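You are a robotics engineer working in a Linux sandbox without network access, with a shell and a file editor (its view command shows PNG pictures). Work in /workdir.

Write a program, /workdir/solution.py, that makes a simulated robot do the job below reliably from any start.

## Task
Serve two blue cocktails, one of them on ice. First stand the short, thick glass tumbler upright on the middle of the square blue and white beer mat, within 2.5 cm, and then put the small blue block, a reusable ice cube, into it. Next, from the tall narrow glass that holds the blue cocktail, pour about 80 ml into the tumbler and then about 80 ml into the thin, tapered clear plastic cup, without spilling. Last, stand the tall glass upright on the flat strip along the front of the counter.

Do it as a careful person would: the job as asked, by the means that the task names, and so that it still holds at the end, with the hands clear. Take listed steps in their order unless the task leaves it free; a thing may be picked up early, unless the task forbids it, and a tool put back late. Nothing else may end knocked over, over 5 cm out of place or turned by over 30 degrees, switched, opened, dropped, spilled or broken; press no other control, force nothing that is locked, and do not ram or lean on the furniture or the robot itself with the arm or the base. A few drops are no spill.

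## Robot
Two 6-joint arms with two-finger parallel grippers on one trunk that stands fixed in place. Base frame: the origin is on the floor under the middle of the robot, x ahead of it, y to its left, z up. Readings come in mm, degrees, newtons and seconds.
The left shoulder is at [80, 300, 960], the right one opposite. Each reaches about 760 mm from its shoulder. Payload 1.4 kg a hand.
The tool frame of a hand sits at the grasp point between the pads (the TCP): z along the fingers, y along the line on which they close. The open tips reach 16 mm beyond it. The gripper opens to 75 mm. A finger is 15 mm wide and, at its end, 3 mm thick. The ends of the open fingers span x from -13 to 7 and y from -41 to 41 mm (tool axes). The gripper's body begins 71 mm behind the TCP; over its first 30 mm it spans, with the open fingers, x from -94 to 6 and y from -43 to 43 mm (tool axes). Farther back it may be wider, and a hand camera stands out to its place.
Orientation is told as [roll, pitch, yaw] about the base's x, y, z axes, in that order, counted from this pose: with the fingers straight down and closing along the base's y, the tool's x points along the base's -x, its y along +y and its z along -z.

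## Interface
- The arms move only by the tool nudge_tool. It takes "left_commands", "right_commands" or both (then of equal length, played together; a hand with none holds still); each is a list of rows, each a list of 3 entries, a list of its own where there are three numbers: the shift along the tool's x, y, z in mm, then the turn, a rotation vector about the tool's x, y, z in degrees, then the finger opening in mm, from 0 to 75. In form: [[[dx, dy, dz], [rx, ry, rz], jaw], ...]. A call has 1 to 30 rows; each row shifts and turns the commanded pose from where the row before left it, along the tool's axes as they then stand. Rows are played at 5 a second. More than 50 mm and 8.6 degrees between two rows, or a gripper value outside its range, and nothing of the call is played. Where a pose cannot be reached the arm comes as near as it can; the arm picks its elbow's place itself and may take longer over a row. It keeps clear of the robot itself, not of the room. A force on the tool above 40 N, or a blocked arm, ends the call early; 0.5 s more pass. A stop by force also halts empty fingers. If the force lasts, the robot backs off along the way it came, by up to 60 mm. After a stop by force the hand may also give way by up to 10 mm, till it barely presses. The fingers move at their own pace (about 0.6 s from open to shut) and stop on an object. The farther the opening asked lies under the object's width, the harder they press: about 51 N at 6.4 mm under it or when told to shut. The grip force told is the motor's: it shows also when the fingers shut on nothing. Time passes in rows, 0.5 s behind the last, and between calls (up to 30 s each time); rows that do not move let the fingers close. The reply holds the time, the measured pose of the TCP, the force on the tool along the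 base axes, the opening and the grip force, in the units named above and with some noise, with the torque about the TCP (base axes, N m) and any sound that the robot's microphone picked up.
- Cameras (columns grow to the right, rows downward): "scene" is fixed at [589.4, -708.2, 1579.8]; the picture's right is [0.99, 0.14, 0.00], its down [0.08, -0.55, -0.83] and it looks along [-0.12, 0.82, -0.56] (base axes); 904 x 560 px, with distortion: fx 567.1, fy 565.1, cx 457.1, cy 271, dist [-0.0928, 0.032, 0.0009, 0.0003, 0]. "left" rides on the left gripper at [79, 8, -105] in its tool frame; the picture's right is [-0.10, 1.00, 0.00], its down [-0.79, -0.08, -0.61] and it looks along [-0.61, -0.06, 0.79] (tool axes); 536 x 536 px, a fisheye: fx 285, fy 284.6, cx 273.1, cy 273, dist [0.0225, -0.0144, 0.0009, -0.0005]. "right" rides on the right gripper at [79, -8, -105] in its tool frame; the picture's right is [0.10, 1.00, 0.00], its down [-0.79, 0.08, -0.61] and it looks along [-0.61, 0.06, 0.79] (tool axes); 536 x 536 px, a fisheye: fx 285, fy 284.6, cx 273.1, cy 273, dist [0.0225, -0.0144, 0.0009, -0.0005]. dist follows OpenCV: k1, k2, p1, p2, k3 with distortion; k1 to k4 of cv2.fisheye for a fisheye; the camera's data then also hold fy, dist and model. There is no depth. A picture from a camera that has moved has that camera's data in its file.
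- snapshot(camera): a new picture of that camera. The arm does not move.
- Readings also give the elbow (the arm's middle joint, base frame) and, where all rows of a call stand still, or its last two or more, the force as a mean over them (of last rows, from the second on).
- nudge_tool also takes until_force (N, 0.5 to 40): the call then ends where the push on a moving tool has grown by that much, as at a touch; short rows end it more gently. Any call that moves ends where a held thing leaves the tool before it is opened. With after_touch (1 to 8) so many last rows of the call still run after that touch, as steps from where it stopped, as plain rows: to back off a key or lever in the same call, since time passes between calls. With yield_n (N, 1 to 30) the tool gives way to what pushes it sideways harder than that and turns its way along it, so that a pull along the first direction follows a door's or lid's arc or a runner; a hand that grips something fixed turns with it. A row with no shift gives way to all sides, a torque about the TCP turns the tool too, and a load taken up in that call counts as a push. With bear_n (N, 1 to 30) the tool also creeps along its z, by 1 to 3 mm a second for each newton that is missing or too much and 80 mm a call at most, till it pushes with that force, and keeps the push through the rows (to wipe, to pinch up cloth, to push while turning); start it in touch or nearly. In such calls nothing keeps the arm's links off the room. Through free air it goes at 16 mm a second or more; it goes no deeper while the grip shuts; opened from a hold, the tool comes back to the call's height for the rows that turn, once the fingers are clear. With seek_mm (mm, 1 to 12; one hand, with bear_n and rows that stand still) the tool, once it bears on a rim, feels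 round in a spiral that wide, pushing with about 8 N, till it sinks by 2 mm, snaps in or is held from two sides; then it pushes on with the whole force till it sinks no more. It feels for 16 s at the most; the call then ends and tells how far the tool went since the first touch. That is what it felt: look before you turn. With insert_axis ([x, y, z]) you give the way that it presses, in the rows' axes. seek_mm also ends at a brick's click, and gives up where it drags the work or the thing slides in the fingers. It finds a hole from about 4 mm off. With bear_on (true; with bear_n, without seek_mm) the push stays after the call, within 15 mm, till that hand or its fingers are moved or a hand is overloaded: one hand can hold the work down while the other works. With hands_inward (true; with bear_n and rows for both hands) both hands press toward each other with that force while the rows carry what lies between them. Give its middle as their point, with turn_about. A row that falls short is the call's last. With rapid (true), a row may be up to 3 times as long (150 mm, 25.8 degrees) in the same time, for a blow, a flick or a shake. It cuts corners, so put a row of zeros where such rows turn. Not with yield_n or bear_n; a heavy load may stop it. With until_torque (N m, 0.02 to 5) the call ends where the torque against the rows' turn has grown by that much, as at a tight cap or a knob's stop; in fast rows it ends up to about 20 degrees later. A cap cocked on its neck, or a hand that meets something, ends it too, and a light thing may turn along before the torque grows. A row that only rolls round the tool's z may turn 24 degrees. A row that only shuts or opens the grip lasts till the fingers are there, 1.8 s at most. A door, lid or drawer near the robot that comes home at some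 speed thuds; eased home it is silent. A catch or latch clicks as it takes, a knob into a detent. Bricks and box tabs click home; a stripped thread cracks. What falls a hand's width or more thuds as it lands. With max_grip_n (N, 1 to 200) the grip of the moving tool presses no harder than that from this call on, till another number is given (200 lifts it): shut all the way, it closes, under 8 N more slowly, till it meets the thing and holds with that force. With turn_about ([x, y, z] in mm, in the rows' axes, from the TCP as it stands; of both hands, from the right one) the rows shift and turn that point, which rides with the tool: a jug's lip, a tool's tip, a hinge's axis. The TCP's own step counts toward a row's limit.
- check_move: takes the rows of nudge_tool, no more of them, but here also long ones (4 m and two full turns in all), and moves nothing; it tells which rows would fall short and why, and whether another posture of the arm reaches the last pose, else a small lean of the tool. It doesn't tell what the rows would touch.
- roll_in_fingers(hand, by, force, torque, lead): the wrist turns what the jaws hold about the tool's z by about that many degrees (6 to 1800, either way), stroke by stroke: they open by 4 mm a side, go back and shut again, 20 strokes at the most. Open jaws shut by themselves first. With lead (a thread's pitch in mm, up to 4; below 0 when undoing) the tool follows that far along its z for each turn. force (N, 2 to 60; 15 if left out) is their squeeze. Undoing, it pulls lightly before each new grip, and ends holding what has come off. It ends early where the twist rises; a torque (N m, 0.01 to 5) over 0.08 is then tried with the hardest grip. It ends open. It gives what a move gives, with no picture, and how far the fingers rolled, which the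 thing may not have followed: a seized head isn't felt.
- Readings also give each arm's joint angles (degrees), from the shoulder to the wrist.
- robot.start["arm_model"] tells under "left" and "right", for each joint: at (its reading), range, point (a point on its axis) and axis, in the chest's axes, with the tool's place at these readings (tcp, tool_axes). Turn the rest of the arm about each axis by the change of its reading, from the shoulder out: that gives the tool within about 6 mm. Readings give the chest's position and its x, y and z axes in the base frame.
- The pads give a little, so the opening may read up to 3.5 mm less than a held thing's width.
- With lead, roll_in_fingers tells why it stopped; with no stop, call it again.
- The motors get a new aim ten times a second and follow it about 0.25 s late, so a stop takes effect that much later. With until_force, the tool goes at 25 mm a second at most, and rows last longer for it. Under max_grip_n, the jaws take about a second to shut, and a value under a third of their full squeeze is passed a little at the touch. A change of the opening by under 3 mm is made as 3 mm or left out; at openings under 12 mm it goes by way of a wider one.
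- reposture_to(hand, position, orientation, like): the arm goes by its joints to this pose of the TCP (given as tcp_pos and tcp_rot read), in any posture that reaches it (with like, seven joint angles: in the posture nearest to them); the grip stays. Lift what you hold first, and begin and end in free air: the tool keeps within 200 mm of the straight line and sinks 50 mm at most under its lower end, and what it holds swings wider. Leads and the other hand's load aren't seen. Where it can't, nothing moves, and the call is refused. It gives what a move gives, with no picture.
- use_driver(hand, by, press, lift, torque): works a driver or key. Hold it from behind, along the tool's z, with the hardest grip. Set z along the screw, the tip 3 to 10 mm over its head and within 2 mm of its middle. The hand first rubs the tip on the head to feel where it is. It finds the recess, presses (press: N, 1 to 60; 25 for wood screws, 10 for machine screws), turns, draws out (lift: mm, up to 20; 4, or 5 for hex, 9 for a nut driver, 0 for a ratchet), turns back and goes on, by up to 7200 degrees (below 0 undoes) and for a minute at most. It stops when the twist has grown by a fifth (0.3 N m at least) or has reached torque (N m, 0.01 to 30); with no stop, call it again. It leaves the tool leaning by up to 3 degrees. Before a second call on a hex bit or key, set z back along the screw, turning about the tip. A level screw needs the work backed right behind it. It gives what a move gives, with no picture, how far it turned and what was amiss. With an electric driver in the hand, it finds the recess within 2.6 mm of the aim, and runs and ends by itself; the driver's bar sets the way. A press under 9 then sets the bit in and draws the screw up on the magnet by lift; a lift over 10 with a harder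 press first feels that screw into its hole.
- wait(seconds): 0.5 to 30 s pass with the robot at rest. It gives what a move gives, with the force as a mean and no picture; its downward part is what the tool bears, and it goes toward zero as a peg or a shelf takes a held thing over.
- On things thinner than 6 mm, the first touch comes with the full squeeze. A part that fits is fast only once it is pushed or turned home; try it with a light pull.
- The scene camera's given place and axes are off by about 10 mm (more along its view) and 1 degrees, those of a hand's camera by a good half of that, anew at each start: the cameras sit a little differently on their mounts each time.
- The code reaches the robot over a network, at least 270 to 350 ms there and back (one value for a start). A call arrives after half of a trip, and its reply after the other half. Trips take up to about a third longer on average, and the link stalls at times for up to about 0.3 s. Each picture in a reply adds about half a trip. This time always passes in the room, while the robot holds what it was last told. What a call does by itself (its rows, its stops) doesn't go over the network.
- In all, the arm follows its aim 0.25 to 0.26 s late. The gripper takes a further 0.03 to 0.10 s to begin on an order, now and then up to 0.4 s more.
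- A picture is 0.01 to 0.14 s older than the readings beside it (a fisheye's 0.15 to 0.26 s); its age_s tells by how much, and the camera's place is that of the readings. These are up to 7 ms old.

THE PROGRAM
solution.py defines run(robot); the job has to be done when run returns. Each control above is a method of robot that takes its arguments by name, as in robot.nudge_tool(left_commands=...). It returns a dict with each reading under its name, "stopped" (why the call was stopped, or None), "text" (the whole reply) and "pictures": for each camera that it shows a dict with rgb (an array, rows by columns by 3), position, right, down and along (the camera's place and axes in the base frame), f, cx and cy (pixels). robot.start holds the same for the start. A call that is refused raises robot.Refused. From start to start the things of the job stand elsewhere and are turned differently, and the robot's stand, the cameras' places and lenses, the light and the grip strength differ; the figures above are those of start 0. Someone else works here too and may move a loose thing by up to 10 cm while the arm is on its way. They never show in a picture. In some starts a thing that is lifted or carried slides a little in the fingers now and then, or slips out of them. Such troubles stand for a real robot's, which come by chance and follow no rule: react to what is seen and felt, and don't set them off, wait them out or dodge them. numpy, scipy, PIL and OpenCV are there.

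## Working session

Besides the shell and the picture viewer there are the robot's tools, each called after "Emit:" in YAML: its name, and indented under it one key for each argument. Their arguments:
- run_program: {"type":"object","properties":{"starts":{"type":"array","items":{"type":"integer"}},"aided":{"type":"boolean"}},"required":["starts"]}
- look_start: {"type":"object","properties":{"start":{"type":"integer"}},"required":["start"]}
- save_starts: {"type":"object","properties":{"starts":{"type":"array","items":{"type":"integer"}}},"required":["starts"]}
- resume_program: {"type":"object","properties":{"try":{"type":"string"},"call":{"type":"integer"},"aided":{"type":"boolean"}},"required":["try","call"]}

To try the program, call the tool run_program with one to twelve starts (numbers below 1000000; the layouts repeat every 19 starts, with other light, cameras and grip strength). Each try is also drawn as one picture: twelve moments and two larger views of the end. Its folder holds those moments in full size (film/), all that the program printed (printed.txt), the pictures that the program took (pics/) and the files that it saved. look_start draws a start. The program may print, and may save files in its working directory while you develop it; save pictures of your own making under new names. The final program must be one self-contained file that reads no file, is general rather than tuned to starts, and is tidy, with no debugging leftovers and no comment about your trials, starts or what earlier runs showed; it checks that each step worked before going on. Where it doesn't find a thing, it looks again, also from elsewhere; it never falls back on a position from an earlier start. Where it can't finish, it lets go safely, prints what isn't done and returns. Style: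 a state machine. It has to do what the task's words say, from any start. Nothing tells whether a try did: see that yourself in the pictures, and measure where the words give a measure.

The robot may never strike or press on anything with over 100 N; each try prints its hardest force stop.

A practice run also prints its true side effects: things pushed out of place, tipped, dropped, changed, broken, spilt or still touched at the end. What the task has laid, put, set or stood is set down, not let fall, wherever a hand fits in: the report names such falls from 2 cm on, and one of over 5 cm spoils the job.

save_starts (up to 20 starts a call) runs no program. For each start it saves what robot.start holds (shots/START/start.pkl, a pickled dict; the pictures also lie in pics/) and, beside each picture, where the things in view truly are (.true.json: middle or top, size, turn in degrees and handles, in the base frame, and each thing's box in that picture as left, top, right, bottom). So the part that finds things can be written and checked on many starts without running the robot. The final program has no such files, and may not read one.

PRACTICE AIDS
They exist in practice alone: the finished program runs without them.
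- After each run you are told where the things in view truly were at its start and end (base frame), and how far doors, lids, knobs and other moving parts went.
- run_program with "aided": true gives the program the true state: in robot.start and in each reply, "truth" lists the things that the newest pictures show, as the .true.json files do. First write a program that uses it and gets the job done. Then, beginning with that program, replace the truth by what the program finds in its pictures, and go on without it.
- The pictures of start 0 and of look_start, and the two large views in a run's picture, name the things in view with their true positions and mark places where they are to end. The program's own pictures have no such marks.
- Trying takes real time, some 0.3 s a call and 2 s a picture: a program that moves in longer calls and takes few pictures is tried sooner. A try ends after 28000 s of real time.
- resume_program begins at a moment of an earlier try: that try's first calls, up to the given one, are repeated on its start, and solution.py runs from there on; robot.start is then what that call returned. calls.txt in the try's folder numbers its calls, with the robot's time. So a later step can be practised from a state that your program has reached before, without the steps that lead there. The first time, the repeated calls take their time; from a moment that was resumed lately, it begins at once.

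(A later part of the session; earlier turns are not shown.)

Emit:
run_program:
  starts: [4010,4011,4013,4014,4016,4018,4020,4022,4024,4025,4027,4028]

```text
start 4010: the program ran to its end; ended at 537 s after 231 calls; force stops 0; side effects: none; picture: runs/015_start4010/film.png
truly, at the start (base frame, mm): tumbler middle [538.0, 125.0, 946.0], turned -54.0 degrees; beer mat middle [560.0, -88.0, 901.0], turned -93.0 degrees; small block middle [466.0, -113.0, 922.0], turned -47.0 degrees; tall glass middle [478.0, -308.0, 975.0], turned 36.0 degrees; plastic cup middle [700.0, -255.0, 933.0], turned -90.0 degrees; counter front strip top [510.0, 150.0, 900.0], turned -90.0 degrees; fifth lane key middle [403.0, -255.0, 775.0], slid to -0.0 (shut 0.0, open 5.0); third lane key middle [403.0, 236.0, 775.0], slid to -0.0 (shut 0.0, open 5.0); second lane key middle [403.0, 471.0, 775.0], slid to -0.0 (shut 0.0, open 5.0); fourth lane key middle [403.0, -7.0, 775.0], slid to -0.0 (shut 0.0, open 5.0); sixth lane key middle [403.0, -498.0, 775.0], slid to -0.0 (shut 0.0, open 5.0); fifth cup carrier middle [701.0, -255.0, 886.0], slid to 334.8 (shut 0.0, open 335.0); first lane key middle [403.0, 712.0, 775.0], slid to -0.0 (shut 0.0, open 5.0)
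truly, at the end (base frame, mm): tumbler middle [560.0, -88.0, 948.0], turned -115.0 degrees; beer mat middle [560.0, -88.0, 901.0], turned -94.0 degrees; small block middle [560.0, -88.0, 936.0], turned -68.0 degrees; tall glass middle [536.0, -326.0, 975.0], turned -29.0 degrees; plastic cup middle [701.0, -253.0, 933.0], turned -90.0 degrees; counter front strip top [510.0, 150.0, 900.0], turned -90.0 degrees; fifth lane key middle [403.0, -255.0, 775.0], slid to -0.0 (shut 0.0, open 5.0); sixth lane key middle [403.0, -498.0, 775.0], slid to -0.0 (shut 0.0, open 5.0); fifth cup carrier middle [701.0, -255.0, 886.0], slid to 334.8 (shut 0.0, open 335.0)
truly, parts that move: fifth lane key slides from 0 (shut) to 5 (open) mm: -0 at the start, -0 to -0 on the way, -0 at the end; third lane key slides from 0 (shut) to 5 (open) mm: -0 at the start, -0 to -0 on the way, -0 at the end; second lane key slides from 0 (shut) to 5 (open) mm: -0 at the start, -0 to -0 on the way, -0 at the end; fourth lane key slides from 0 (shut) to 5 (open) mm: -0 at the start, -0 to -0 on the way, -0 at the end; sixth lane key slides from 0 (shut) to 5 (open) mm: -0 at the start, -0 to -0 on the way, -0 at the end; fifth cup carrier slides from 0 (shut) to 335 (open) mm: 334.8 at the start, 334.8 to 334.8 on the way, 334.8 at the end; first lane key slides from 0 (shut) to 5 (open) mm: -0 at the start, -0 to -0 on the way, -0 at the end; sixth cup carrier slides from 0 (shut) to 377 (open) mm: 0 at the start, 0 to 0 on the way, 0 at the end
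Setback: the left hand was stopped: stopped in row 7 (left hand): the held thing left the tool; the commanded pose is now the measured one
Poured into the tumbler: 84 ml
Poured into the cup: 84 ml

start 4011: the program ran to its end; ended at 310 s after 139 calls; force stops 0; side effects: none; picture: runs/015_start4011/film.png
truly, at the start (base frame, mm): tumbler middle [594.0, -20.0, 946.0], turned 172.0 degrees; beer mat middle [561.0, -169.0, 901.0], turned -99.0 degrees; small block middle [414.0, 22.0, 922.0], turned 89.0 degrees; tall glass middle [466.0, -213.0, 975.0], turned 96.0 degrees; plastic cup middle [700.0, -305.0, 933.0], turned -90.0 degrees; counter front strip top [510.0, 100.0, 900.0], turned -90.0 degrees; fifth lane key middle [403.0, -305.0, 775.0], slid to -0.0 (shut 0.0, open 5.0); third lane key middle [403.0, 186.0, 775.0], slid to -0.0 (shut 0.0, open 5.0); second lane key middle [403.0, 421.0, 775.0], slid to -0.0 (shut 0.0, open 5.0); fourth lane key middle [403.0, -57.0, 775.0], slid to -0.0 (shut 0.0, open 5.0); sixth lane key middle [403.0, -548.0, 775.0], slid to -0.0 (shut 0.0, open 5.0); first lane key middle [403.0, 662.0, 775.0], slid to -0.0 (shut 0.0, open 5.0); fifth cup carrier middle [701.0, -305.0, 886.0], slid to 334.8 (shut 0.0, open 335.0)
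truly, at the end (base frame, mm): tumbler middle [562.0, -167.0, 948.0], turned 108.0 degrees; beer mat middle [561.0, -169.0, 901.0], turned -99.0 degrees; small block middle [562.0, -167.0, 936.0], turned 49.0 degrees; tall glass middle [533.0, -383.0, 975.0], turned 97.0 degrees; plastic cup middle [700.0, -303.0, 933.0], turned -92.0 degrees; counter front strip top [510.0, 100.0, 900.0], turned -90.0 degrees; fifth lane key middle [403.0, -305.0, 775.0], slid to -0.0 (shut 0.0, open 5.0); second lane key middle [403.0, 421.0, 775.0], slid to -0.0 (shut 0.0, open 5.0); sixth lane key middle [403.0, -548.0, 775.0], slid to -0.0 (shut 0.0, open 5.0); third lane key middle [403.0, 186.0, 775.0], slid to -0.0 (shut 0.0, open 5.0); first lane key middle [403.0, 662.0, 775.0], slid to -0.0 (shut 0.0, open 5.0); fifth cup carrier middle [701.0, -305.0, 886.0], slid to 334.8 (shut 0.0, open 335.0); fourth lane key middle [403.0, -57.0, 775.0], slid to -0.0 (shut 0.0, open 5.0)
truly, parts that move: fifth lane key slides from 0 (shut) to 5 (open) mm: -0 at the start, -0 to -0 on the way, -0 at the end; third lane key slides from 0 (shut) to 5 (open) mm: -0 at the start, -0 to -0 on the way, -0 at the end; second lane key slides from 0 (shut) to 5 (open) mm: -0 at the start, -0 to -0 on the way, -0 at the end; fourth lane key slides from 0 (shut) to 5 (open) mm: -0 at the start, -0 to -0 on the way, -0 at the end; sixth lane key slides from 0 (shut) to 5 (open) mm: -0 at the start, -0 to -0 on the way, -0 at the end; first lane key slides from 0 (shut) to 5 (open) mm: -0 at the start, -0 to -0 on the way, -0 at the end; fifth cup carrier slides from 0 (shut) to 335 (open) mm: 334.8 at the start, 334.8 to 334.8 on the way, 334.8 at the end; sixth cup carrier slides from 0 (shut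) to 377 (open) mm: 0 at the start, 0 to 0 on the way, 0 at the end
Poured into the tumbler: 85 ml
Poured into the cup: 74 ml

start 4013: the program ran to its end; ended at 321 s after 147 calls; force stops 0; side effects: none; picture: runs/015_start4013/film.png
truly, at the start (base frame, mm): tumbler middle [585.0, 71.0, 946.0], turned -19.0 degrees; beer mat middle [480.0, -211.0, 901.0], turned 4.0 degrees; small block middle [543.0, -113.0, 922.0], turned -67.0 degrees; tall glass middle [566.0, -443.0, 975.0], turned -123.0 degrees; plastic cup middle [700.0, -255.0, 933.0], turned -90.0 degrees; counter front strip top [510.0, 150.0, 900.0], turned -90.0 degrees; fifth lane key middle [403.0, -255.0, 775.0], slid to -0.0 (shut 0.0, open 5.0); third lane key middle [403.0, 236.0, 775.0], slid to -0.0 (shut 0.0, open 5.0); second lane key middle [403.0, 471.0, 775.0], slid to -0.0 (shut 0.0, open 5.0); sixth lane key middle [403.0, -498.0, 775.0], slid to -0.0 (shut 0.0, open 5.0); fourth lane key middle [403.0, -7.0, 775.0], slid to -0.0 (shut 0.0, open 5.0); fifth cup carrier middle [701.0, -255.0, 886.0], slid to 334.8 (shut 0.0, open 335.0); first lane key middle [403.0, 712.0, 775.0], slid to -0.0 (shut 0.0, open 5.0)
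truly, at the end (base frame, mm): tumbler middle [487.0, -211.0, 948.0], turned -25.0 degrees; beer mat middle [481.0, -210.0, 901.0], turned 2.0 degrees; small block middle [487.0, -212.0, 936.0], turned -78.0 degrees; tall glass middle [568.0, -91.0, 975.0], turned -157.0 degrees; plastic cup middle [700.0, -258.0, 933.0], turned -89.0 degrees; counter front strip top [510.0, 150.0, 900.0], turned -90.0 degrees; fifth lane key middle [403.0, -255.0, 775.0], slid to -0.0 (shut 0.0, open 5.0); sixth lane key middle [403.0, -498.0, 775.0], slid to -0.0 (shut 0.0, open 5.0); fifth cup carrier middle [701.0, -255.0, 886.0], slid to 334.8 (shut 0.0, open 335.0)
truly, parts that move: fifth lane key slides from 0 (shut) to 5 (open) mm: -0 at the start, -0 to -0 on the way, -0 at the end; third lane key slides from 0 (shut) to 5 (open) mm: -0 at the start, -0 to -0 on the way, -0 at the end; second lane key slides from 0 (shut) to 5 (open) mm: -0 at the start, -0 to -0 on the way, -0 at the end; sixth lane key slides from 0 (shut) to 5 (open) mm: -0 at the start, -0 to -0 on the way, -0 at the end; fourth lane key slides from 0 (shut) to 5 (open) mm: -0 at the start, -0 to -0 on the way, -0 at the end; fifth cup carrier slides from 0 (shut) to 335 (open) mm: 334.8 at the start, 334.8 to 334.8 on the way, 334.8 at the end; first lane key slides from 0 (shut) to 5 (open) mm: -0 at the start, -0 to -0 on the way, -0 at the end; fourth cup carrier slides from 0 (shut) to 319 (open) mm: 0 at the start, 0 to 0 on the way, 0 at the end
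Poured into the tumbler: 78 ml
Poured into the cup: 76 ml

start 4014: the program ran to its end; ended at 352 s after 155 calls; force stops 0; side effects: none; picture: runs/015_start4014/film.png
truly, at the start (base frame, mm): tumbler middle [589.0, 22.0, 946.0], turned 175.0 degrees; beer mat middle [449.0, -241.0, 901.0], turned 87.0 degrees; small block middle [454.0, -112.0, 922.0], turned -47.0 degrees; tall glass middle [621.0, -466.0, 975.0], turned 131.0 degrees; plastic cup middle [700.0, -305.0, 933.0], turned -90.0 degrees; counter front strip top [510.0, 100.0, 900.0], turned -90.0 degrees; fifth lane key middle [403.0, -305.0, 775.0], slid to -0.0 (shut 0.0, open 5.0); third lane key middle [403.0, 186.0, 775.0], slid to -0.0 (shut 0.0, open 5.0); second lane key middle [403.0, 421.0, 775.0], slid to -0.0 (shut 0.0, open 5.0); fourth lane key middle [403.0, -57.0, 775.0], slid to -0.0 (shut 0.0, open 5.0); sixth lane key middle [403.0, -548.0, 775.0], slid to -0.0 (shut 0.0, open 5.0); first lane key middle [403.0, 662.0, 775.0], slid to -0.0 (shut 0.0, open 5.0); fifth cup carrier middle [701.0, -305.0, 886.0], slid to 334.8 (shut 0.0, open 335.0)
truly, at the end (base frame, mm): tumbler middle [447.0, -244.0, 948.0], turned 134.0 degrees; beer mat middle [449.0, -241.0, 901.0], turned 86.0 degrees; small block middle [447.0, -244.0, 936.0], turned -81.0 degrees; tall glass middle [533.0, -385.0, 975.0], turned 122.0 degrees; plastic cup middle [700.0, -303.0, 933.0], turned -92.0 degrees; counter front strip top [510.0, 100.0, 900.0], turned -90.0 degrees; fifth lane key middle [403.0, -305.0, 775.0], slid to -0.0 (shut 0.0, open 5.0); second lane key middle [403.0, 421.0, 775.0], slid to -0.0 (shut 0.0, open 5.0); sixth lane key middle [403.0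, -548.0, 775.0], slid to -0.0 (shut 0.0, open 5.0); third lane key middle [403.0, 186.0, 775.0], slid to -0.0 (shut 0.0, open 5.0); first lane key middle [403.0, 662.0, 775.0], slid to -0.0 (shut 0.0, open 5.0); fifth cup carrier middle [701.0, -305.0, 886.0], slid to 334.8 (shut 0.0, open 335.0); fourth lane key middle [403.0, -57.0, 775.0], slid to -0.0 (shut 0.0, open 5.0)
truly, parts that move: fifth lane key slides from 0 (shut) to 5 (open) mm: -0 at the start, -0 to -0 on the way, -0 at the end; third lane key slides from 0 (shut) to 5 (open) mm: -0 at the start, -0 to -0 on the way, -0 at the end; second lane key slides from 0 (shut) to 5 (open) mm: -0 at the start, -0 to -0 on the way, -0 at the end; fourth lane key slides from 0 (shut) to 5 (open) mm: -0 at the start, -0 to -0 on the way, -0 at the end; sixth lane key slides from 0 (shut) to 5 (open) mm: -0 at the start, -0 to -0 on the way, -0 at the end; first lane key slides from 0 (shut) to 5 (open) mm: -0 at the start, -0 to -0 on the way, -0 at the end; fifth cup carrier slides from 0 (shut) to 335 (open) mm: 334.8 at the start, 334.8 to 334.8 on the way, 334.8 at the end; sixth cup carrier slides from 0 (shut) to 377 (open) mm: 0 at the start, 0 to 0 on the way, 0 at the end
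Poured into the tumbler: 76 ml
Poured into the cup: 78 ml

start 4016: the program ran to its end; ended at 347 s after 159 calls; force stops 0; side effects: none; picture: runs/015_start4016/film.png
truly, at the start (base frame, mm): tumbler middle [541.0, 225.0, 946.0], turned 121.0 degrees; beer mat middle [491.0, -47.0, 901.0], turned -142.0 degrees; small block middle [433.0, 148.0, 922.0], turned 81.0 degrees; tall glass middle [508.0, -268.0, 975.0], turned -146.0 degrees; plastic cup middle [700.0, -205.0, 933.0], turned -90.0 degrees; counter front strip top [510.0, 200.0, 900.0], turned -90.0 degrees; third lane key middle [403.0, 286.0, 775.0], slid to -0.0 (shut 0.0, open 5.0); fifth lane key middle [403.0, -205.0, 775.0], slid to -0.0 (shut 0.0, open 5.0); sixth lane key middle [403.0, -448.0, 775.0], slid to -0.0 (shut 0.0, open 5.0); second lane key middle [403.0, 521.0, 775.0], slid to -0.0 (shut 0.0, open 5.0); fourth lane key middle [403.0, 43.0, 775.0], slid to -0.0 (shut 0.0, open 5.0); fifth cup carrier middle [701.0, -205.0, 886.0], slid to 334.8 (shut 0.0, open 335.0)
truly, at the end (base frame, mm): tumbler middle [488.0, -46.0, 948.0], turned 65.0 degrees; beer mat middle [491.0, -47.0, 901.0], turned -142.0 degrees; small block middle [487.0, -46.0, 936.0], turned 47.0 degrees; tall glass middle [515.0, -177.0, 975.0], turned -120.0 degrees; plastic cup middle [701.0, -207.0, 933.0], turned -89.0 degrees; counter front strip top [510.0, 200.0, 900.0], turned -90.0 degrees; sixth lane key middle [403.0, -448.0, 775.0], slid to -0.0 (shut 0.0, open 5.0); fifth lane key middle [403.0, -205.0, 775.0], slid to -0.0 (shut 0.0, open 5.0)
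truly, parts that move: third lane key slides from 0 (shut) to 5 (open) mm: -0 at the start, -0 to -0 on the way, -0 at the end; fifth lane key slides from 0 (shut) to 5 (open) mm: -0 at the start, -0 to -0 on the way, -0 at the end; sixth lane key slides from 0 (shut) to 5 (open) mm: -0 at the start, -0 to -0 on the way, -0 at the end; second lane key slides from 0 (shut) to 5 (open) mm: -0 at the start, -0 to -0 on the way, -0 at the end; fourth lane key slides from 0 (shut) to 5 (open) mm: -0 at the start, -0 to -0 on the way, -0 at the end; fifth cup carrier slides from 0 (shut) to 335 (open) mm: 334.8 at the start, 334.7 to 334.8 on the way, 334.7 at the end; fourth cup carrier slides from 0 (shut) to 319 (open) mm: 0 at the start, 0 to 0 on the way, 0 at the end
Setback: the fingers missed the tumbler
Poured into the tumbler: 75 ml
Poured into the cup: 76 ml

start 4018: the program ran to its end; ended at 346 s after 145 calls; force stops 0; side effects: none; picture: runs/015_start4018/film.png
truly, at the start (base frame, mm): tumbler middle [498.0, 126.0, 946.0], turned 1.0 degrees; beer mat middle [528.0, -72.0, 901.0], turned -103.0 degrees; small block middle [513.0, 22.0, 922.0], turned -4.0 degrees; tall glass middle [589.0, -229.0, 975.0], turned 127.0 degrees; plastic cup middle [700.0, -255.0, 933.0], turned -90.0 degrees; counter front strip top [510.0, 150.0, 900.0], turned -90.0 degrees; fifth lane key middle [403.0, -255.0, 775.0], slid to -0.0 (shut 0.0, open 5.0); third lane key middle [403.0, 236.0, 775.0], slid to -0.0 (shut 0.0, open 5.0); second lane key middle [403.0, 471.0, 775.0], slid to -0.0 (shut 0.0, open 5.0); sixth lane key middle [403.0, -498.0, 775.0], slid to -0.0 (shut 0.0, open 5.0); fourth lane key middle [403.0, -7.0, 775.0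], slid to -0.0 (shut 0.0, open 5.0); fifth cup carrier middle [701.0, -255.0, 886.0], slid to 334.8 (shut 0.0, open 335.0); first lane key middle [403.0, 712.0, 775.0], slid to -0.0 (shut 0.0, open 5.0)
truly, at the end (base frame, mm): tumbler middle [529.0, -74.0, 948.0], turned 2.0 degrees; beer mat middle [528.0, -72.0, 901.0], turned -103.0 degrees; tall glass middle [547.0, -328.0, 975.0], turned 128.0 degrees; plastic cup middle [701.0, -253.0, 933.0], turned -90.0 degrees; counter front strip top [510.0, 150.0, 900.0], turned -90.0 degrees; fifth lane key middle [403.0, -255.0, 775.0], slid to -0.0 (shut 0.0, open 5.0); sixth lane key middle [403.0, -498.0, 775.0], slid to -0.0 (shut 0.0, open 5.0); fifth cup carrier middle [701.0, -255.0, 886.0], slid to 334.8 (shut 0.0, open 335.0)
truly, parts that move: fifth lane key slides from 0 (shut) to 5 (open) mm: -0 at the start, -0 to -0 on the way, -0 at the end; third lane key slides from 0 (shut) to 5 (open) mm: -0 at the start, -0 to -0 on the way, -0 at the end; second lane key slides from 0 (shut) to 5 (open) mm: -0 at the start, -0 to -0 on the way, -0 at the end; sixth lane key slides from 0 (shut) to 5 (open) mm: -0 at the start, -0 to -0 on the way, -0 at the end; fourth lane key slides from 0 (shut) to 5 (open) mm: -0 at the start, -0 to -0 on the way, -0 at the end; fifth cup carrier slides from 0 (shut) to 335 (open) mm: 334.8 at the start, 334.8 to 334.8 on the way, 334.8 at the end; first lane key slides from 0 (shut) to 5 (open) mm: -0 at the start, -0 to -0 on the way, -0 at the end; sixth cup carrier slides from 0 (shut) to 377 (open) mm: 0 at the start, 0 to 0 on the way, 0 at the end
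Poured into the tumbler: 76 ml
Poured into the cup: 76 ml

start 4020: the program ran to its end; ended at 320 s after 144 calls; force stops 0; side effects: none; picture: runs/015_start4020/film.png
truly, at the start (base frame, mm): tumbler middle [425.0, 164.0, 946.0], turned 15.0 degrees; beer mat middle [579.0, -35.0, 901.0], turned 162.0 degrees; small block middle [425.0, -79.0, 922.0], turned 69.0 degrees; tall glass middle [552.0, -323.0, 975.0], turned -142.0 degrees; plastic cup middle [650.0, -155.0, 933.0], turned -90.0 degrees; counter front strip top [460.0, 250.0, 900.0], turned -90.0 degrees; third lane key middle [353.0, 336.0, 775.0], slid to -0.0 (shut 0.0, open 5.0); sixth lane key middle [353.0, -398.0, 775.0], slid to -0.0 (shut 0.0, open 5.0); fourth lane key middle [353.0, 93.0, 775.0], slid to -0.0 (shut 0.0, open 5.0); second lane key middle [353.0, 571.0, 775.0], slid to -0.0 (shut 0.0, open 5.0); fifth lane key middle [353.0, -155.0, 775.0], slid to -0.0 (shut 0.0, open 5.0)
truly, at the end (base frame, mm): tumbler middle [582.0, -39.0, 948.0], turned 14.0 degrees; beer mat middle [579.0, -35.0, 901.0], turned 162.0 degrees; small block middle [582.0, -39.0, 936.0], turned 28.0 degrees; tall glass middle [514.0, -240.0, 975.0], turned -170.0 degrees; plastic cup middle [650.0, -153.0, 933.0], turned -89.0 degrees; counter front strip top [460.0, 250.0, 900.0], turned -90.0 degrees; sixth lane key middle [353.0, -398.0, 775.0], slid to -0.0 (shut 0.0, open 5.0); fifth lane key middle [353.0, -155.0, 775.0], slid to -0.0 (shut 0.0, open 5.0); fourth lane key middle [353.0, 93.0, 775.0], slid to -0.0 (shut 0.0, open 5.0); fifth cup carrier middle [651.0, -155.0, 886.0], slid to 334.8 (shut 0.0, open 335.0)
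truly, parts that move: third lane key slides from 0 (shut) to 5 (open) mm: -0 at the start, -0 to -0 on the way, -0 at the end; sixth lane key slides from 0 (shut) to 5 (open) mm: -0 at the start, -0 to -0 on the way, -0 at the end; fourth lane key slides from 0 (shut) to 5 (open) mm: -0 at the start, -0 to -0 on the way, -0 at the end; second lane key slides from 0 (shut) to 5 (open) mm: -0 at the start, -0 to -0 on the way, -0 at the end; fifth lane key slides from 0 (shut) to 5 (open) mm: -0 at the start, -0 to -0 on the way, -0 at the end; fifth cup carrier slides from 0 (shut) to 335 (open) mm: 334.8 at the start, 334.8 to 334.8 on the way, 334.8 at the end; fourth cup carrier slides from 0 (shut) to 319 (open) mm: 0 at the start, 0 to 0 on the way, 0 at the end; sixth cup carrier slides from 0 (shut) to 377 (open) mm: 0 at the start, 0 to 0 on the way, 0 at the end
Poured into the tumbler: 81 ml
Poured into the cup: 75 ml

start 4022: the program ran to its end; ended at 390 s after 167 calls; force stops 0; side effects: none; picture: runs/015_start4022/film.png
truly, at the start (base frame, mm): tumbler middle [594.0, 37.0, 946.0], turned -84.0 degrees; beer mat middle [457.0, -24.0, 901.0], turned 165.0 degrees; small block middle [427.0, 170.0, 922.0], turned 88.0 degrees; tall glass middle [606.0, -268.0, 975.0], turned -19.0 degrees; plastic cup middle [700.0, -105.0, 933.0], turned -90.0 degrees; counter front strip top [510.0, 300.0, 900.0], turned -90.0 degrees; sixth lane key middle [403.0, -348.0, 775.0], slid to -0.0 (shut 0.0, open 5.0); third lane key middle [403.0, 386.0, 775.0], slid to -0.0 (shut 0.0, open 5.0); fourth lane key middle [403.0, 143.0, 775.0], slid to -0.0 (shut 0.0, open 5.0); fifth lane key middle [403.0, -105.0, 775.0], slid to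 -0.0 (shut 0.0, open 5.0); second lane key middle [403.0, 621.0, 775.0], slid to -0.0 (shut 0.0, open 5.0); fifth cup carrier middle [701.0, -105.0, 886.0], slid to 334.8 (shut 0.0, open 335.0)
truly, at the end (base frame, mm): tumbler middle [457.0, -25.0, 948.0], turned -124.0 degrees; beer mat middle [457.0, -24.0, 901.0], turned 165.0 degrees; small block middle [458.0, -25.0, 936.0], turned 51.0 degrees; tall glass middle [541.0, -213.0, 975.0], turned 14.0 degrees; plastic cup middle [701.0, -103.0, 933.0], turned -90.0 degrees; counter front strip top [510.0, 300.0, 900.0], turned -90.0 degrees; sixth lane key middle [403.0, -348.0, 775.0], slid to -0.0 (shut 0.0, open 5.0); fourth lane key middle [403.0, 143.0, 775.0], slid to -0.0 (shut 0.0, open 5.0); fifth lane key middle [403.0, -105.0, 775.0], slid to -0.0 (shut 0.0, open 5.0)
truly, parts that move: sixth lane key slides from 0 (shut) to 5 (open) mm: -0 at the start, -0 to -0 on the way, -0 at the end; third lane key slides from 0 (shut) to 5 (open) mm: -0 at the start, -0 to -0 on the way, -0 at the end; fourth lane key slides from 0 (shut) to 5 (open) mm: -0 at the start, -0 to -0 on the way, -0 at the end; fifth lane key slides from 0 (shut) to 5 (open) mm: -0 at the start, -0 to -0 on the way, -0 at the end; second lane key slides from 0 (shut) to 5 (open) mm: -0 at the start, -0 to -0 on the way, -0 at the end; fifth cup carrier slides from 0 (shut) to 335 (open) mm: 334.8 at the start, 334.8 to 334.8 on the way, 334.8 at the end; fourth cup carrier slides from 0 (shut) to 319 (open) mm: 0 at the start, 0 to 0 on the way, 0 at the end; sixth cup carrier slides from 0 (shut) to 377 (open) mm: 0 at the start, 0 to 0 on the way, 0 at the end
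Poured into the tumbler: 73 ml
Poured into the cup: 77 ml

start 4024: the program ran to its end; ended at 429 s after 187 calls; force stops 0; side effects: none; picture: runs/015_start4024/film.png
truly, at the start (base frame, mm): tumbler middle [602.0, 187.0, 946.0], turned 28.0 degrees; beer mat middle [597.0, 12.0, 901.0], turned -176.0 degrees; small block middle [476.0, 92.0, 922.0], turned -26.0 degrees; tall glass middle [459.0, -1.0, 975.0], turned 139.0 degrees; plastic cup middle [700.0, -305.0, 933.0], turned -90.0 degrees; counter front strip top [510.0, 100.0, 900.0], turned -90.0 degrees; fifth lane key middle [403.0, -305.0, 775.0], slid to -0.0 (shut 0.0, open 5.0); third lane key middle [403.0, 186.0, 775.0], slid to -0.0 (shut 0.0, open 5.0); second lane key middle [403.0, 421.0, 775.0], slid to -0.0 (shut 0.0, open 5.0); fourth lane key middle [403.0, -57.0, 775.0], slid to -0.0 (shut 0.0, open 5.0); sixth lane key middle [403.0, -548.0, 775.0], slid to -0.0 (shut 0.0, open 5.0); first lane key middle [403.0, 662.0, 775.0], slid to -0.0 (shut 0.0, open 5.0); fifth cup carrier middle [701.0, -305.0, 886.0], slid to 334.8 (shut 0.0, open 335.0)
truly, at the end (base frame, mm): tumbler middle [602.0, 11.0, 948.0], turned 1.0 degrees; beer mat middle [597.0, 12.0, 901.0], turned -176.0 degrees; small block middle [602.0, 11.0, 936.0], turned -27.0 degrees; tall glass middle [536.0, -388.0, 975.0], turned 149.0 degrees; plastic cup middle [700.0, -303.0, 933.0], turned -92.0 degrees; counter front strip top [510.0, 100.0, 900.0], turned -90.0 degrees; fifth lane key middle [403.0, -305.0, 775.0], slid to -0.0 (shut 0.0, open 5.0); second lane key middle [403.0, 421.0, 775.0], slid to -0.0 (shut 0.0, open 5.0); sixth lane key middle [403.0, -548.0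, 775.0], slid to -0.0 (shut 0.0, open 5.0); third lane key middle [403.0, 186.0, 775.0], slid to -0.0 (shut 0.0, open 5.0); first lane key middle [403.0, 662.0, 775.0], slid to -0.0 (shut 0.0, open 5.0); fifth cup carrier middle [701.0, -305.0, 886.0], slid to 334.8 (shut 0.0, open 335.0); fourth lane key middle [403.0, -57.0, 775.0], slid to -0.0 (shut 0.0, open 5.0)
truly, parts that move: fifth lane key slides from 0 (shut) to 5 (open) mm: -0 at the start, -0 to -0 on the way, -0 at the end; third lane key slides from 0 (shut) to 5 (open) mm: -0 at the start, -0 to -0 on the way, -0 at the end; second lane key slides from 0 (shut) to 5 (open) mm: -0 at the start, -0 to -0 on the way, -0 at the end; fourth lane key slides from 0 (shut) to 5 (open) mm: -0 at the start, -0 to -0 on the way, -0 at the end; sixth lane key slides from 0 (shut) to 5 (open) mm: -0 at the start, -0 to -0 on the way, -0 at the end; first lane key slides from 0 (shut) to 5 (open) mm: -0 at the start, -0 to -0 on the way, -0 at the end; fifth cup carrier slides from 0 (shut) to 335 (open) mm: 334.8 at the start, 334.8 to 334.8 on the way, 334.8 at the end; fourth cup carrier slides from 0 (shut) to 319 (open) mm: 0 at the start, 0 to 0 on the way, 0 at the end
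Setback: the cube can't be taken
Poured into the tumbler: 78 ml
Poured into the cup: 76 ml

start 4025: the program ran to its end; ended at 370 s after 155 calls; force stops 0; side effects: none; picture: runs/015_start4025/film.png
truly, at the start (base frame, mm): tumbler middle [602.0, 145.0, 946.0], turned -146.0 degrees; beer mat middle [458.0, -142.0, 901.0], turned -89.0 degrees; small block middle [498.0, 82.0, 922.0], turned 57.0 degrees; tall glass middle [600.0, -247.0, 975.0], turned -127.0 degrees; plastic cup middle [700.0, -105.0, 933.0], turned -90.0 degrees; counter front strip top [510.0, 300.0, 900.0], turned -90.0 degrees; sixth lane key middle [403.0, -348.0, 775.0], slid to -0.0 (shut 0.0, open 5.0); fourth lane key middle [403.0, 143.0, 775.0], slid to -0.0 (shut 0.0, open 5.0); fifth lane key middle [403.0, -105.0, 775.0], slid to -0.0 (shut 0.0, open 5.0); second lane key middle [403.0, 621.0, 775.0], slid to -0.0 (shut 0.0, open 5.0); fifth cup carrier middle [701.0, -105.0, 886.0], slid to 334.8 (shut 0.0, open 335.0)
truly, at the end (base frame, mm): tumbler middle [455.0, -143.0, 948.0], turned 159.0 degrees; beer mat middle [458.0, -142.0, 901.0], turned -89.0 degrees; small block middle [454.0, -143.0, 936.0], turned 21.0 degrees; tall glass middle [521.0, 0.0, 975.0], turned -136.0 degrees; plastic cup middle [702.0, -107.0, 933.0], turned -89.0 degrees; counter front strip top [510.0, 300.0, 900.0], turned -90.0 degrees; sixth lane key middle [403.0, -348.0, 775.0], slid to -0.0 (shut 0.0, open 5.0); fourth lane key middle [403.0, 143.0, 775.0], slid to -0.0 (shut 0.0, open 5.0); fifth lane key middle [403.0, -105.0, 775.0], slid to -0.0 (shut 0.0, open 5.0)
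truly, parts that move: sixth lane key slides from 0 (shut) to 5 (open) mm: -0 at the start, -0 to -0 on the way, -0 at the end; fourth lane key slides from 0 (shut) to 5 (open) mm: -0 at the start, -0 to -0 on the way, -0 at the end; fifth lane key slides from 0 (shut) to 5 (open) mm: -0 at the start, -0 to -0 on the way, -0 at the end; second lane key slides from 0 (shut) to 5 (open) mm: -0 at the start, -0 to -0 on the way, -0 at the end; fifth cup carrier slides from 0 (shut) to 335 (open) mm: 334.8 at the start, 334.7 to 334.8 on the way, 334.7 at the end; third lane key slides from 0 (shut) to 5 (open) mm: -0 at the start, -0 to -0 on the way, -0 at the end; fourth cup carrier slides from 0 (shut) to 319 (open) mm: 0 at the start, 0 to 0 on the way, 0 at the end
Poured into the tumbler: 76 ml
Poured into the cup: 73 ml

start 4027: the program ran to its end; ended at 369 s after 166 calls; force stops 0; side effects: none; picture: runs/015_start4027/film.png
truly, at the start (base frame, mm): tumbler middle [485.0, 86.0, 946.0], turned 155.0 degrees; beer mat middle [596.0, -48.0, 901.0], turned 105.0 degrees; small block middle [426.0, -49.0, 922.0], turned 56.0 degrees; tall glass middle [570.0, -196.0, 975.0], turned 93.0 degrees; plastic cup middle [700.0, -305.0, 933.0], turned -90.0 degrees; counter front strip top [510.0, 100.0, 900.0], turned -90.0 degrees; fifth lane key middle [403.0, -305.0, 775.0], slid to -0.0 (shut 0.0, open 5.0); third lane key middle [403.0, 186.0, 775.0], slid to -0.0 (shut 0.0, open 5.0); second lane key middle [403.0, 421.0, 775.0], slid to -0.0 (shut 0.0, open 5.0); fourth lane key middle [403.0, -57.0, 775.0], slid to -0.0 (shut 0.0, open 5.0); sixth lane key middle [403.0, -548.0, 775.0], slid to -0.0 (shut 0.0, open 5.0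); first lane key middle [403.0, 662.0, 775.0], slid to -0.0 (shut 0.0, open 5.0); fifth cup carrier middle [701.0, -305.0, 886.0], slid to 334.8 (shut 0.0, open 335.0)
truly, at the end (base frame, mm): tumbler middle [599.0, -45.0, 948.0], turned 163.0 degrees; beer mat middle [596.0, -48.0, 901.0], turned 105.0 degrees; small block middle [598.0, -45.0, 936.0], turned 27.0 degrees; tall glass middle [545.0, -390.0, 975.0], turned 36.0 degrees; plastic cup middle [701.0, -305.0, 933.0], turned -92.0 degrees; counter front strip top [510.0, 100.0, 900.0], turned -90.0 degrees; fifth lane key middle [403.0, -305.0, 775.0], slid to -0.0 (shut 0.0, open 5.0); second lane key middle [403.0, 421.0, 775.0], slid to -0.0 (shut 0.0, open 5.0); sixth lane key middle [403.0, -548.0, 775.0], slid to -0.0 (shut 0.0, open 5.0); third lane key middle [403.0, 186.0, 775.0], slid to -0.0 (shut 0.0, open 5.0); fifth cup carrier middle [701.0, -305.0, 886.0], slid to 334.8 (shut 0.0, open 335.0); first lane key middle [403.0, 662.0, 775.0], slid to -0.0 (shut 0.0, open 5.0); fourth lane key middle [403.0, -57.0, 775.0], slid to -0.0 (shut 0.0, open 5.0)
truly, parts that move: fifth lane key slides from 0 (shut) to 5 (open) mm: -0 at the start, -0 to -0 on the way, -0 at the end; third lane key slides from 0 (shut) to 5 (open) mm: -0 at the start, -0 to -0 on the way, -0 at the end; second lane key slides from 0 (shut) to 5 (open) mm: -0 at the start, -0 to -0 on the way, -0 at the end; fourth lane key slides from 0 (shut) to 5 (open) mm: -0 at the start, -0 to -0 on the way, -0 at the end; sixth lane key slides from 0 (shut) to 5 (open) mm: -0 at the start, -0 to -0 on the way, -0 at the end; first lane key slides from 0 (shut) to 5 (open) mm: -0 at the start, -0 to -0 on the way, -0 at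 the end; fifth cup carrier slides from 0 (shut) to 335 (open) mm: 334.8 at the start, 334.8 to 334.8 on the way, 334.8 at the end; fourth cup carrier slides from 0 (shut) to 319 (open) mm: 0 at the start, 0 to 0 on the way, 0 at the end
Poured into the tumbler: 75 ml
Poured into the cup: 80 ml

start 4028: the program ran to its end; ended at 328 s after 141 calls; force stops 0; side effects: none; picture: runs/015_start4028/film.png
truly, at the start (base frame, mm): tumbler middle [488.0, 273.0, 946.0], turned -110.0 degrees; beer mat middle [515.0, -81.0, 901.0], turned 162.0 degrees; small block middle [526.0, 64.0, 922.0], turned 73.0 degrees; tall glass middle [598.0, -195.0, 975.0], turned -97.0 degrees; plastic cup middle [700.0, -205.0, 933.0], turned -90.0 degrees; counter front strip top [510.0, 200.0, 900.0], turned -90.0 degrees; third lane key middle [403.0, 286.0, 775.0], slid to -0.0 (shut 0.0, open 5.0); fifth lane key middle [403.0, -205.0, 775.0], slid to -0.0 (shut 0.0, open 5.0); sixth lane key middle [403.0, -448.0, 775.0], slid to -0.0 (shut 0.0, open 5.0); second lane key middle [403.0, 521.0, 775.0], slid to -0.0 (shut 0.0, open 5.0); fourth lane key middle [403.0, 43.0, 775.0], slid to -0.0 (shut 0.0, open 5.0); fifth cup carrier middle [701.0, -205.0, 886.0], slid to 334.8 (shut 0.0, open 335.0)
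truly, at the end (base frame, mm): tumbler middle [517.0, -84.0, 948.0], turned 178.0 degrees; beer mat middle [515.0, -81.0, 901.0], turned 162.0 degrees; small block middle [518.0, -85.0, 936.0], turned 49.0 degrees; tall glass middle [552.0, -297.0, 975.0], turned -126.0 degrees; plastic cup middle [701.0, -203.0, 933.0], turned -91.0 degrees; counter front strip top [510.0, 200.0, 900.0], turned -90.0 degrees; sixth lane key middle [403.0, -448.0, 775.0], slid to -0.0 (shut 0.0, open 5.0); fifth lane key middle [403.0, -205.0, 775.0], slid to -0.0 (shut 0.0, open 5.0)
truly, parts that move: third lane key slides from 0 (shut) to 5 (open) mm: -0 at the start, -0 to -0 on the way, -0 at the end; fifth lane key slides from 0 (shut) to 5 (open) mm: -0 at the start, -0 to -0 on the way, -0 at the end; sixth lane key slides from 0 (shut) to 5 (open) mm: -0 at the start, -0 to -0 on the way, -0 at the end; second lane key slides from 0 (shut) to 5 (open) mm: -0 at the start, -0 to -0 on the way, -0 at the end; fourth lane key slides from 0 (shut) to 5 (open) mm: -0 at the start, -0 to -0 on the way, -0 at the end; fifth cup carrier slides from 0 (shut) to 335 (open) mm: 334.8 at the start, 334.8 to 334.8 on the way, 334.8 at the end; sixth cup carrier slides from 0 (shut) to 377 (open) mm: 0 at the start, 0 to 0 on the way, 0 at the end
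Poured into the tumbler: 87 ml
Poured into the cup: 77 ml
```

View /workdir/runs/015_start4010/film.png

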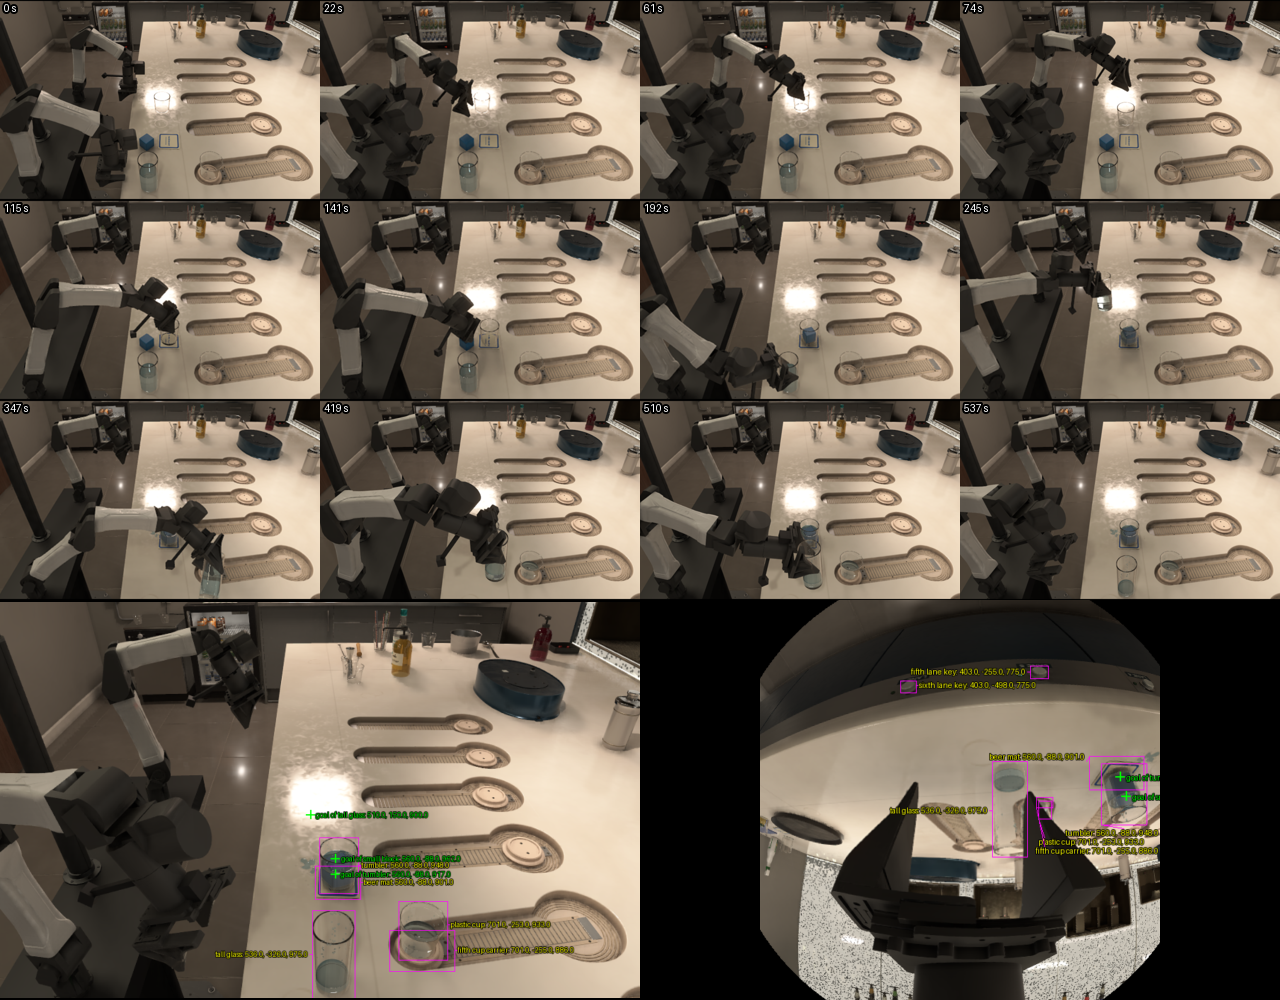

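View /workdir/runs/015_start4018/film.png

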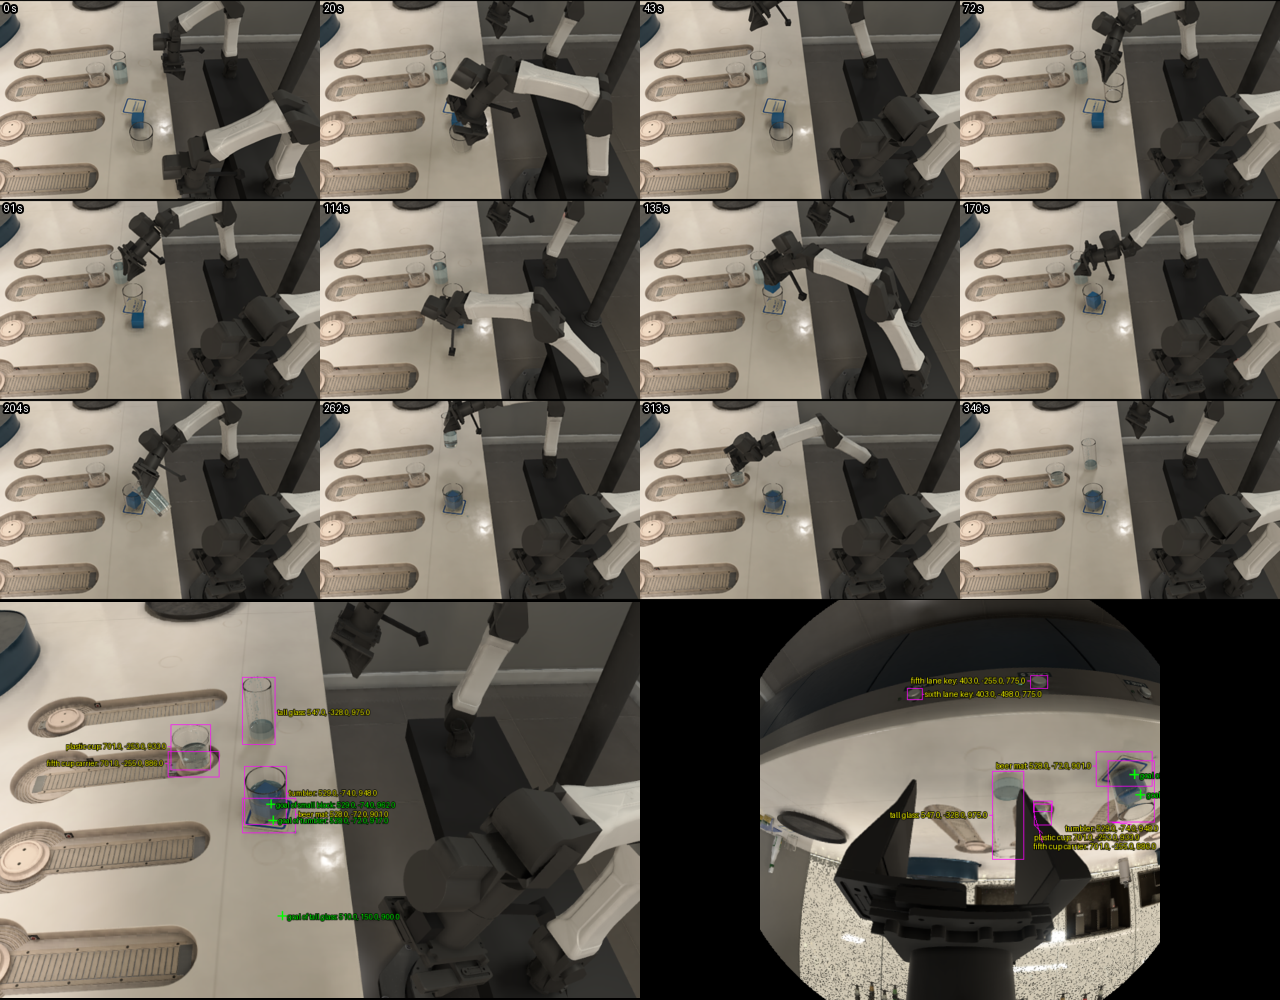

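```bash
cd /workdir; ls runs/015_start4010 runs/015_start4010/film; head -5 runs/015_start4010/calls.txt | cut -c1-300; cat dev/calls.py | head -30
```

```text
runs/015_start4010:
calls.txt
film
film.png
pics
printed.txt
solution.py

runs/015_start4010/film:
00_0s.png
01_22s.png
02_61s.png
03_74s.png
04_115s.png
05_141s.png
06_192s.png
07_245s.png
08_347s.png
09_419s.png
10_510s.png
11_537s.png
1 3.2 s nudge_tool
2 3.6 s snapshot
3 7.0 s nudge_tool
4 7.4 s snapshot
5 8.0 s snapshot
"""calls.py run from to: the readings of some calls"""
from util import *
m=module(); log=pickle.load(open('/workdir/runs/'+sys.argv[1]+'/log.pkl','rb')); np.set_printoptions(precision=1)
for r in log[int(sys.argv[2]):int(sys.argv[3])+1]:
    if r['call']=='snapshot': print(r['n'],'snap',r['kw']['camera'],[ (t['name'][:4],np.round(t['centre']).tolist()) for t in r.get('truth',[]) if t['name'] in sys.argv[4:]]); continue
    c=list(r['kw'])[0][:-9] if r['call']=='nudge_tool' else c; H=r['hands'][c]; p=np.array(r[c+'_tcp_pos'])
    print(r['n'],'t%.0f'%r['time'],r['tag'].split('/')[-1][:9],c[0],len(r['kw'].get(c+'_commands',[])),'pos',p,'cmd-pos',H['command'][0]-p,'F',np.array(r[c+'_contact_force']),'w',r[c+'_grip_width'],'g',r[c+'_gripper_force'],(r['stopped'] or '')[:40],[ (t['name'][:4],np.round(t['centre']).tolist()) for t in r.get('truth',[]) if t['name'] in sys.argv[4:]] or '')
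```

```bash
cd /workdir && ls runs/015_start4010/pics | grep png | tr '\n' ' '; echo; grep -n wait runs/015_start4010/calls.txt | tr '\n' ' '; echo; for s in 4011 4013 4014 4016 4018 4020 4022 4024 4025 4027 4028; do echo -n "$s: "; grep wait runs/015_start$s/calls.txt | awk '{printf "%s ", $2}'; echo; done; python3 - <<'E'
import json,glob
f=sorted(glob.glob('shots/1/**/*scene*.true.json',recursive=True))
print(f[:1])
for t in json.load(open(f[0])) if isinstance(json.load(open(f[0])),list) else json.load(open(f[0])).get('things',[]):
    if 'strip' in t['name']: print(t)
E
```

```text
000_left.png 000_right.png 000_scene.png 002_left.png 005_right.png 006_scene.png 008_right.png 012_left.png 015_left.png 019_right.png 020_scene.png 025_left.png 029_left.png 037_left.png 046_scene.png 047_left.png 048_scene.png 053_right.png 058_right.png 066_right.png 069_right.png 072_right.png 082_right.png 083_scene.png 086_right.png 090_right.png 096_right.png 100_right.png 112_right.png 113_scene.png 116_right.png 122_right.png 128_right.png 132_right.png 134_right.png 136_right.png 145_right.png 147_right.png 150_right.png 158_right.png 160_right.png 163_right.png 165_right.png 173_right.png 175_right.png 176_right.png 185_right.png 187_right.png 189_right.png 197_right.png 200_right.png 202_right.png 211_right.png 213_right.png 215_right.png 218_right.png 220_right.png 221_scene.png 223_right.png 232_right.png 233_scene.png 236_right.png 239_right.png 245_right.png 249_right.png 251_right.png 259_right.png 260_scene.png 262_right.png 269_right.png 271_scene.png 
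33:33 68.2 s wait 116:116 231.2 s wait 127:127 261.8 s wait 140:140 295.3 s wait 150:150 321.8 s wait 161:161 356.9 s wait 173:173 392.2 s wait 217:217 502.6 s wait 
4011: 177.6 209.1 241.1 269.3 
4013: 186.5 214.1 248.9 285.8 
4014: 191.0 221.0 248.4 282.3 318.9 
4016: 73.5 221.5 248.6 281.9 311.2 
4018: 213.9 245.4 280.3 313.0 
4020: 185.5 217.0 248.2 285.2 
4022: 200.5 231.5 266.3 354.4 
4024: 145.0 305.6 334.2 367.4 397.1 
4025: 213.2 241.8 272.2 302.1 332.7 
4027: 173.9 205.4 239.6 337.3 
4028: 197.7 226.3 258.7 291.8 
['shots/1/pics/000_scene.true.json']
{'name': 'counter front strip', 'top': [510.0, 150.0, 900.0], 'size': [1900.0, 240.0], 'yaw': -90.0}
```

```bash
cd /workdir && python3 - <<'E'
from PIL import Image, ImageDraw
n=[134,136,145,147,150,158,160,163,165,173,175,176,185,187,189,197,200,202,211,213,215,218,220,251,259]
im=Image.new('RGB',(9*170,3*330))
for i,k in enumerate(n):
    a=Image.open(f'runs/015_start4010/pics/{k:03d}_right.png').crop((165,50,355,420)).resize((170,330)); ImageDraw.Draw(a).text((3,3),str(k),fill='yellow'); im.paste(a,(i%9*170,i//9*330))
im.save('/tmp/a.png')
E
```

```text
(no output)
```

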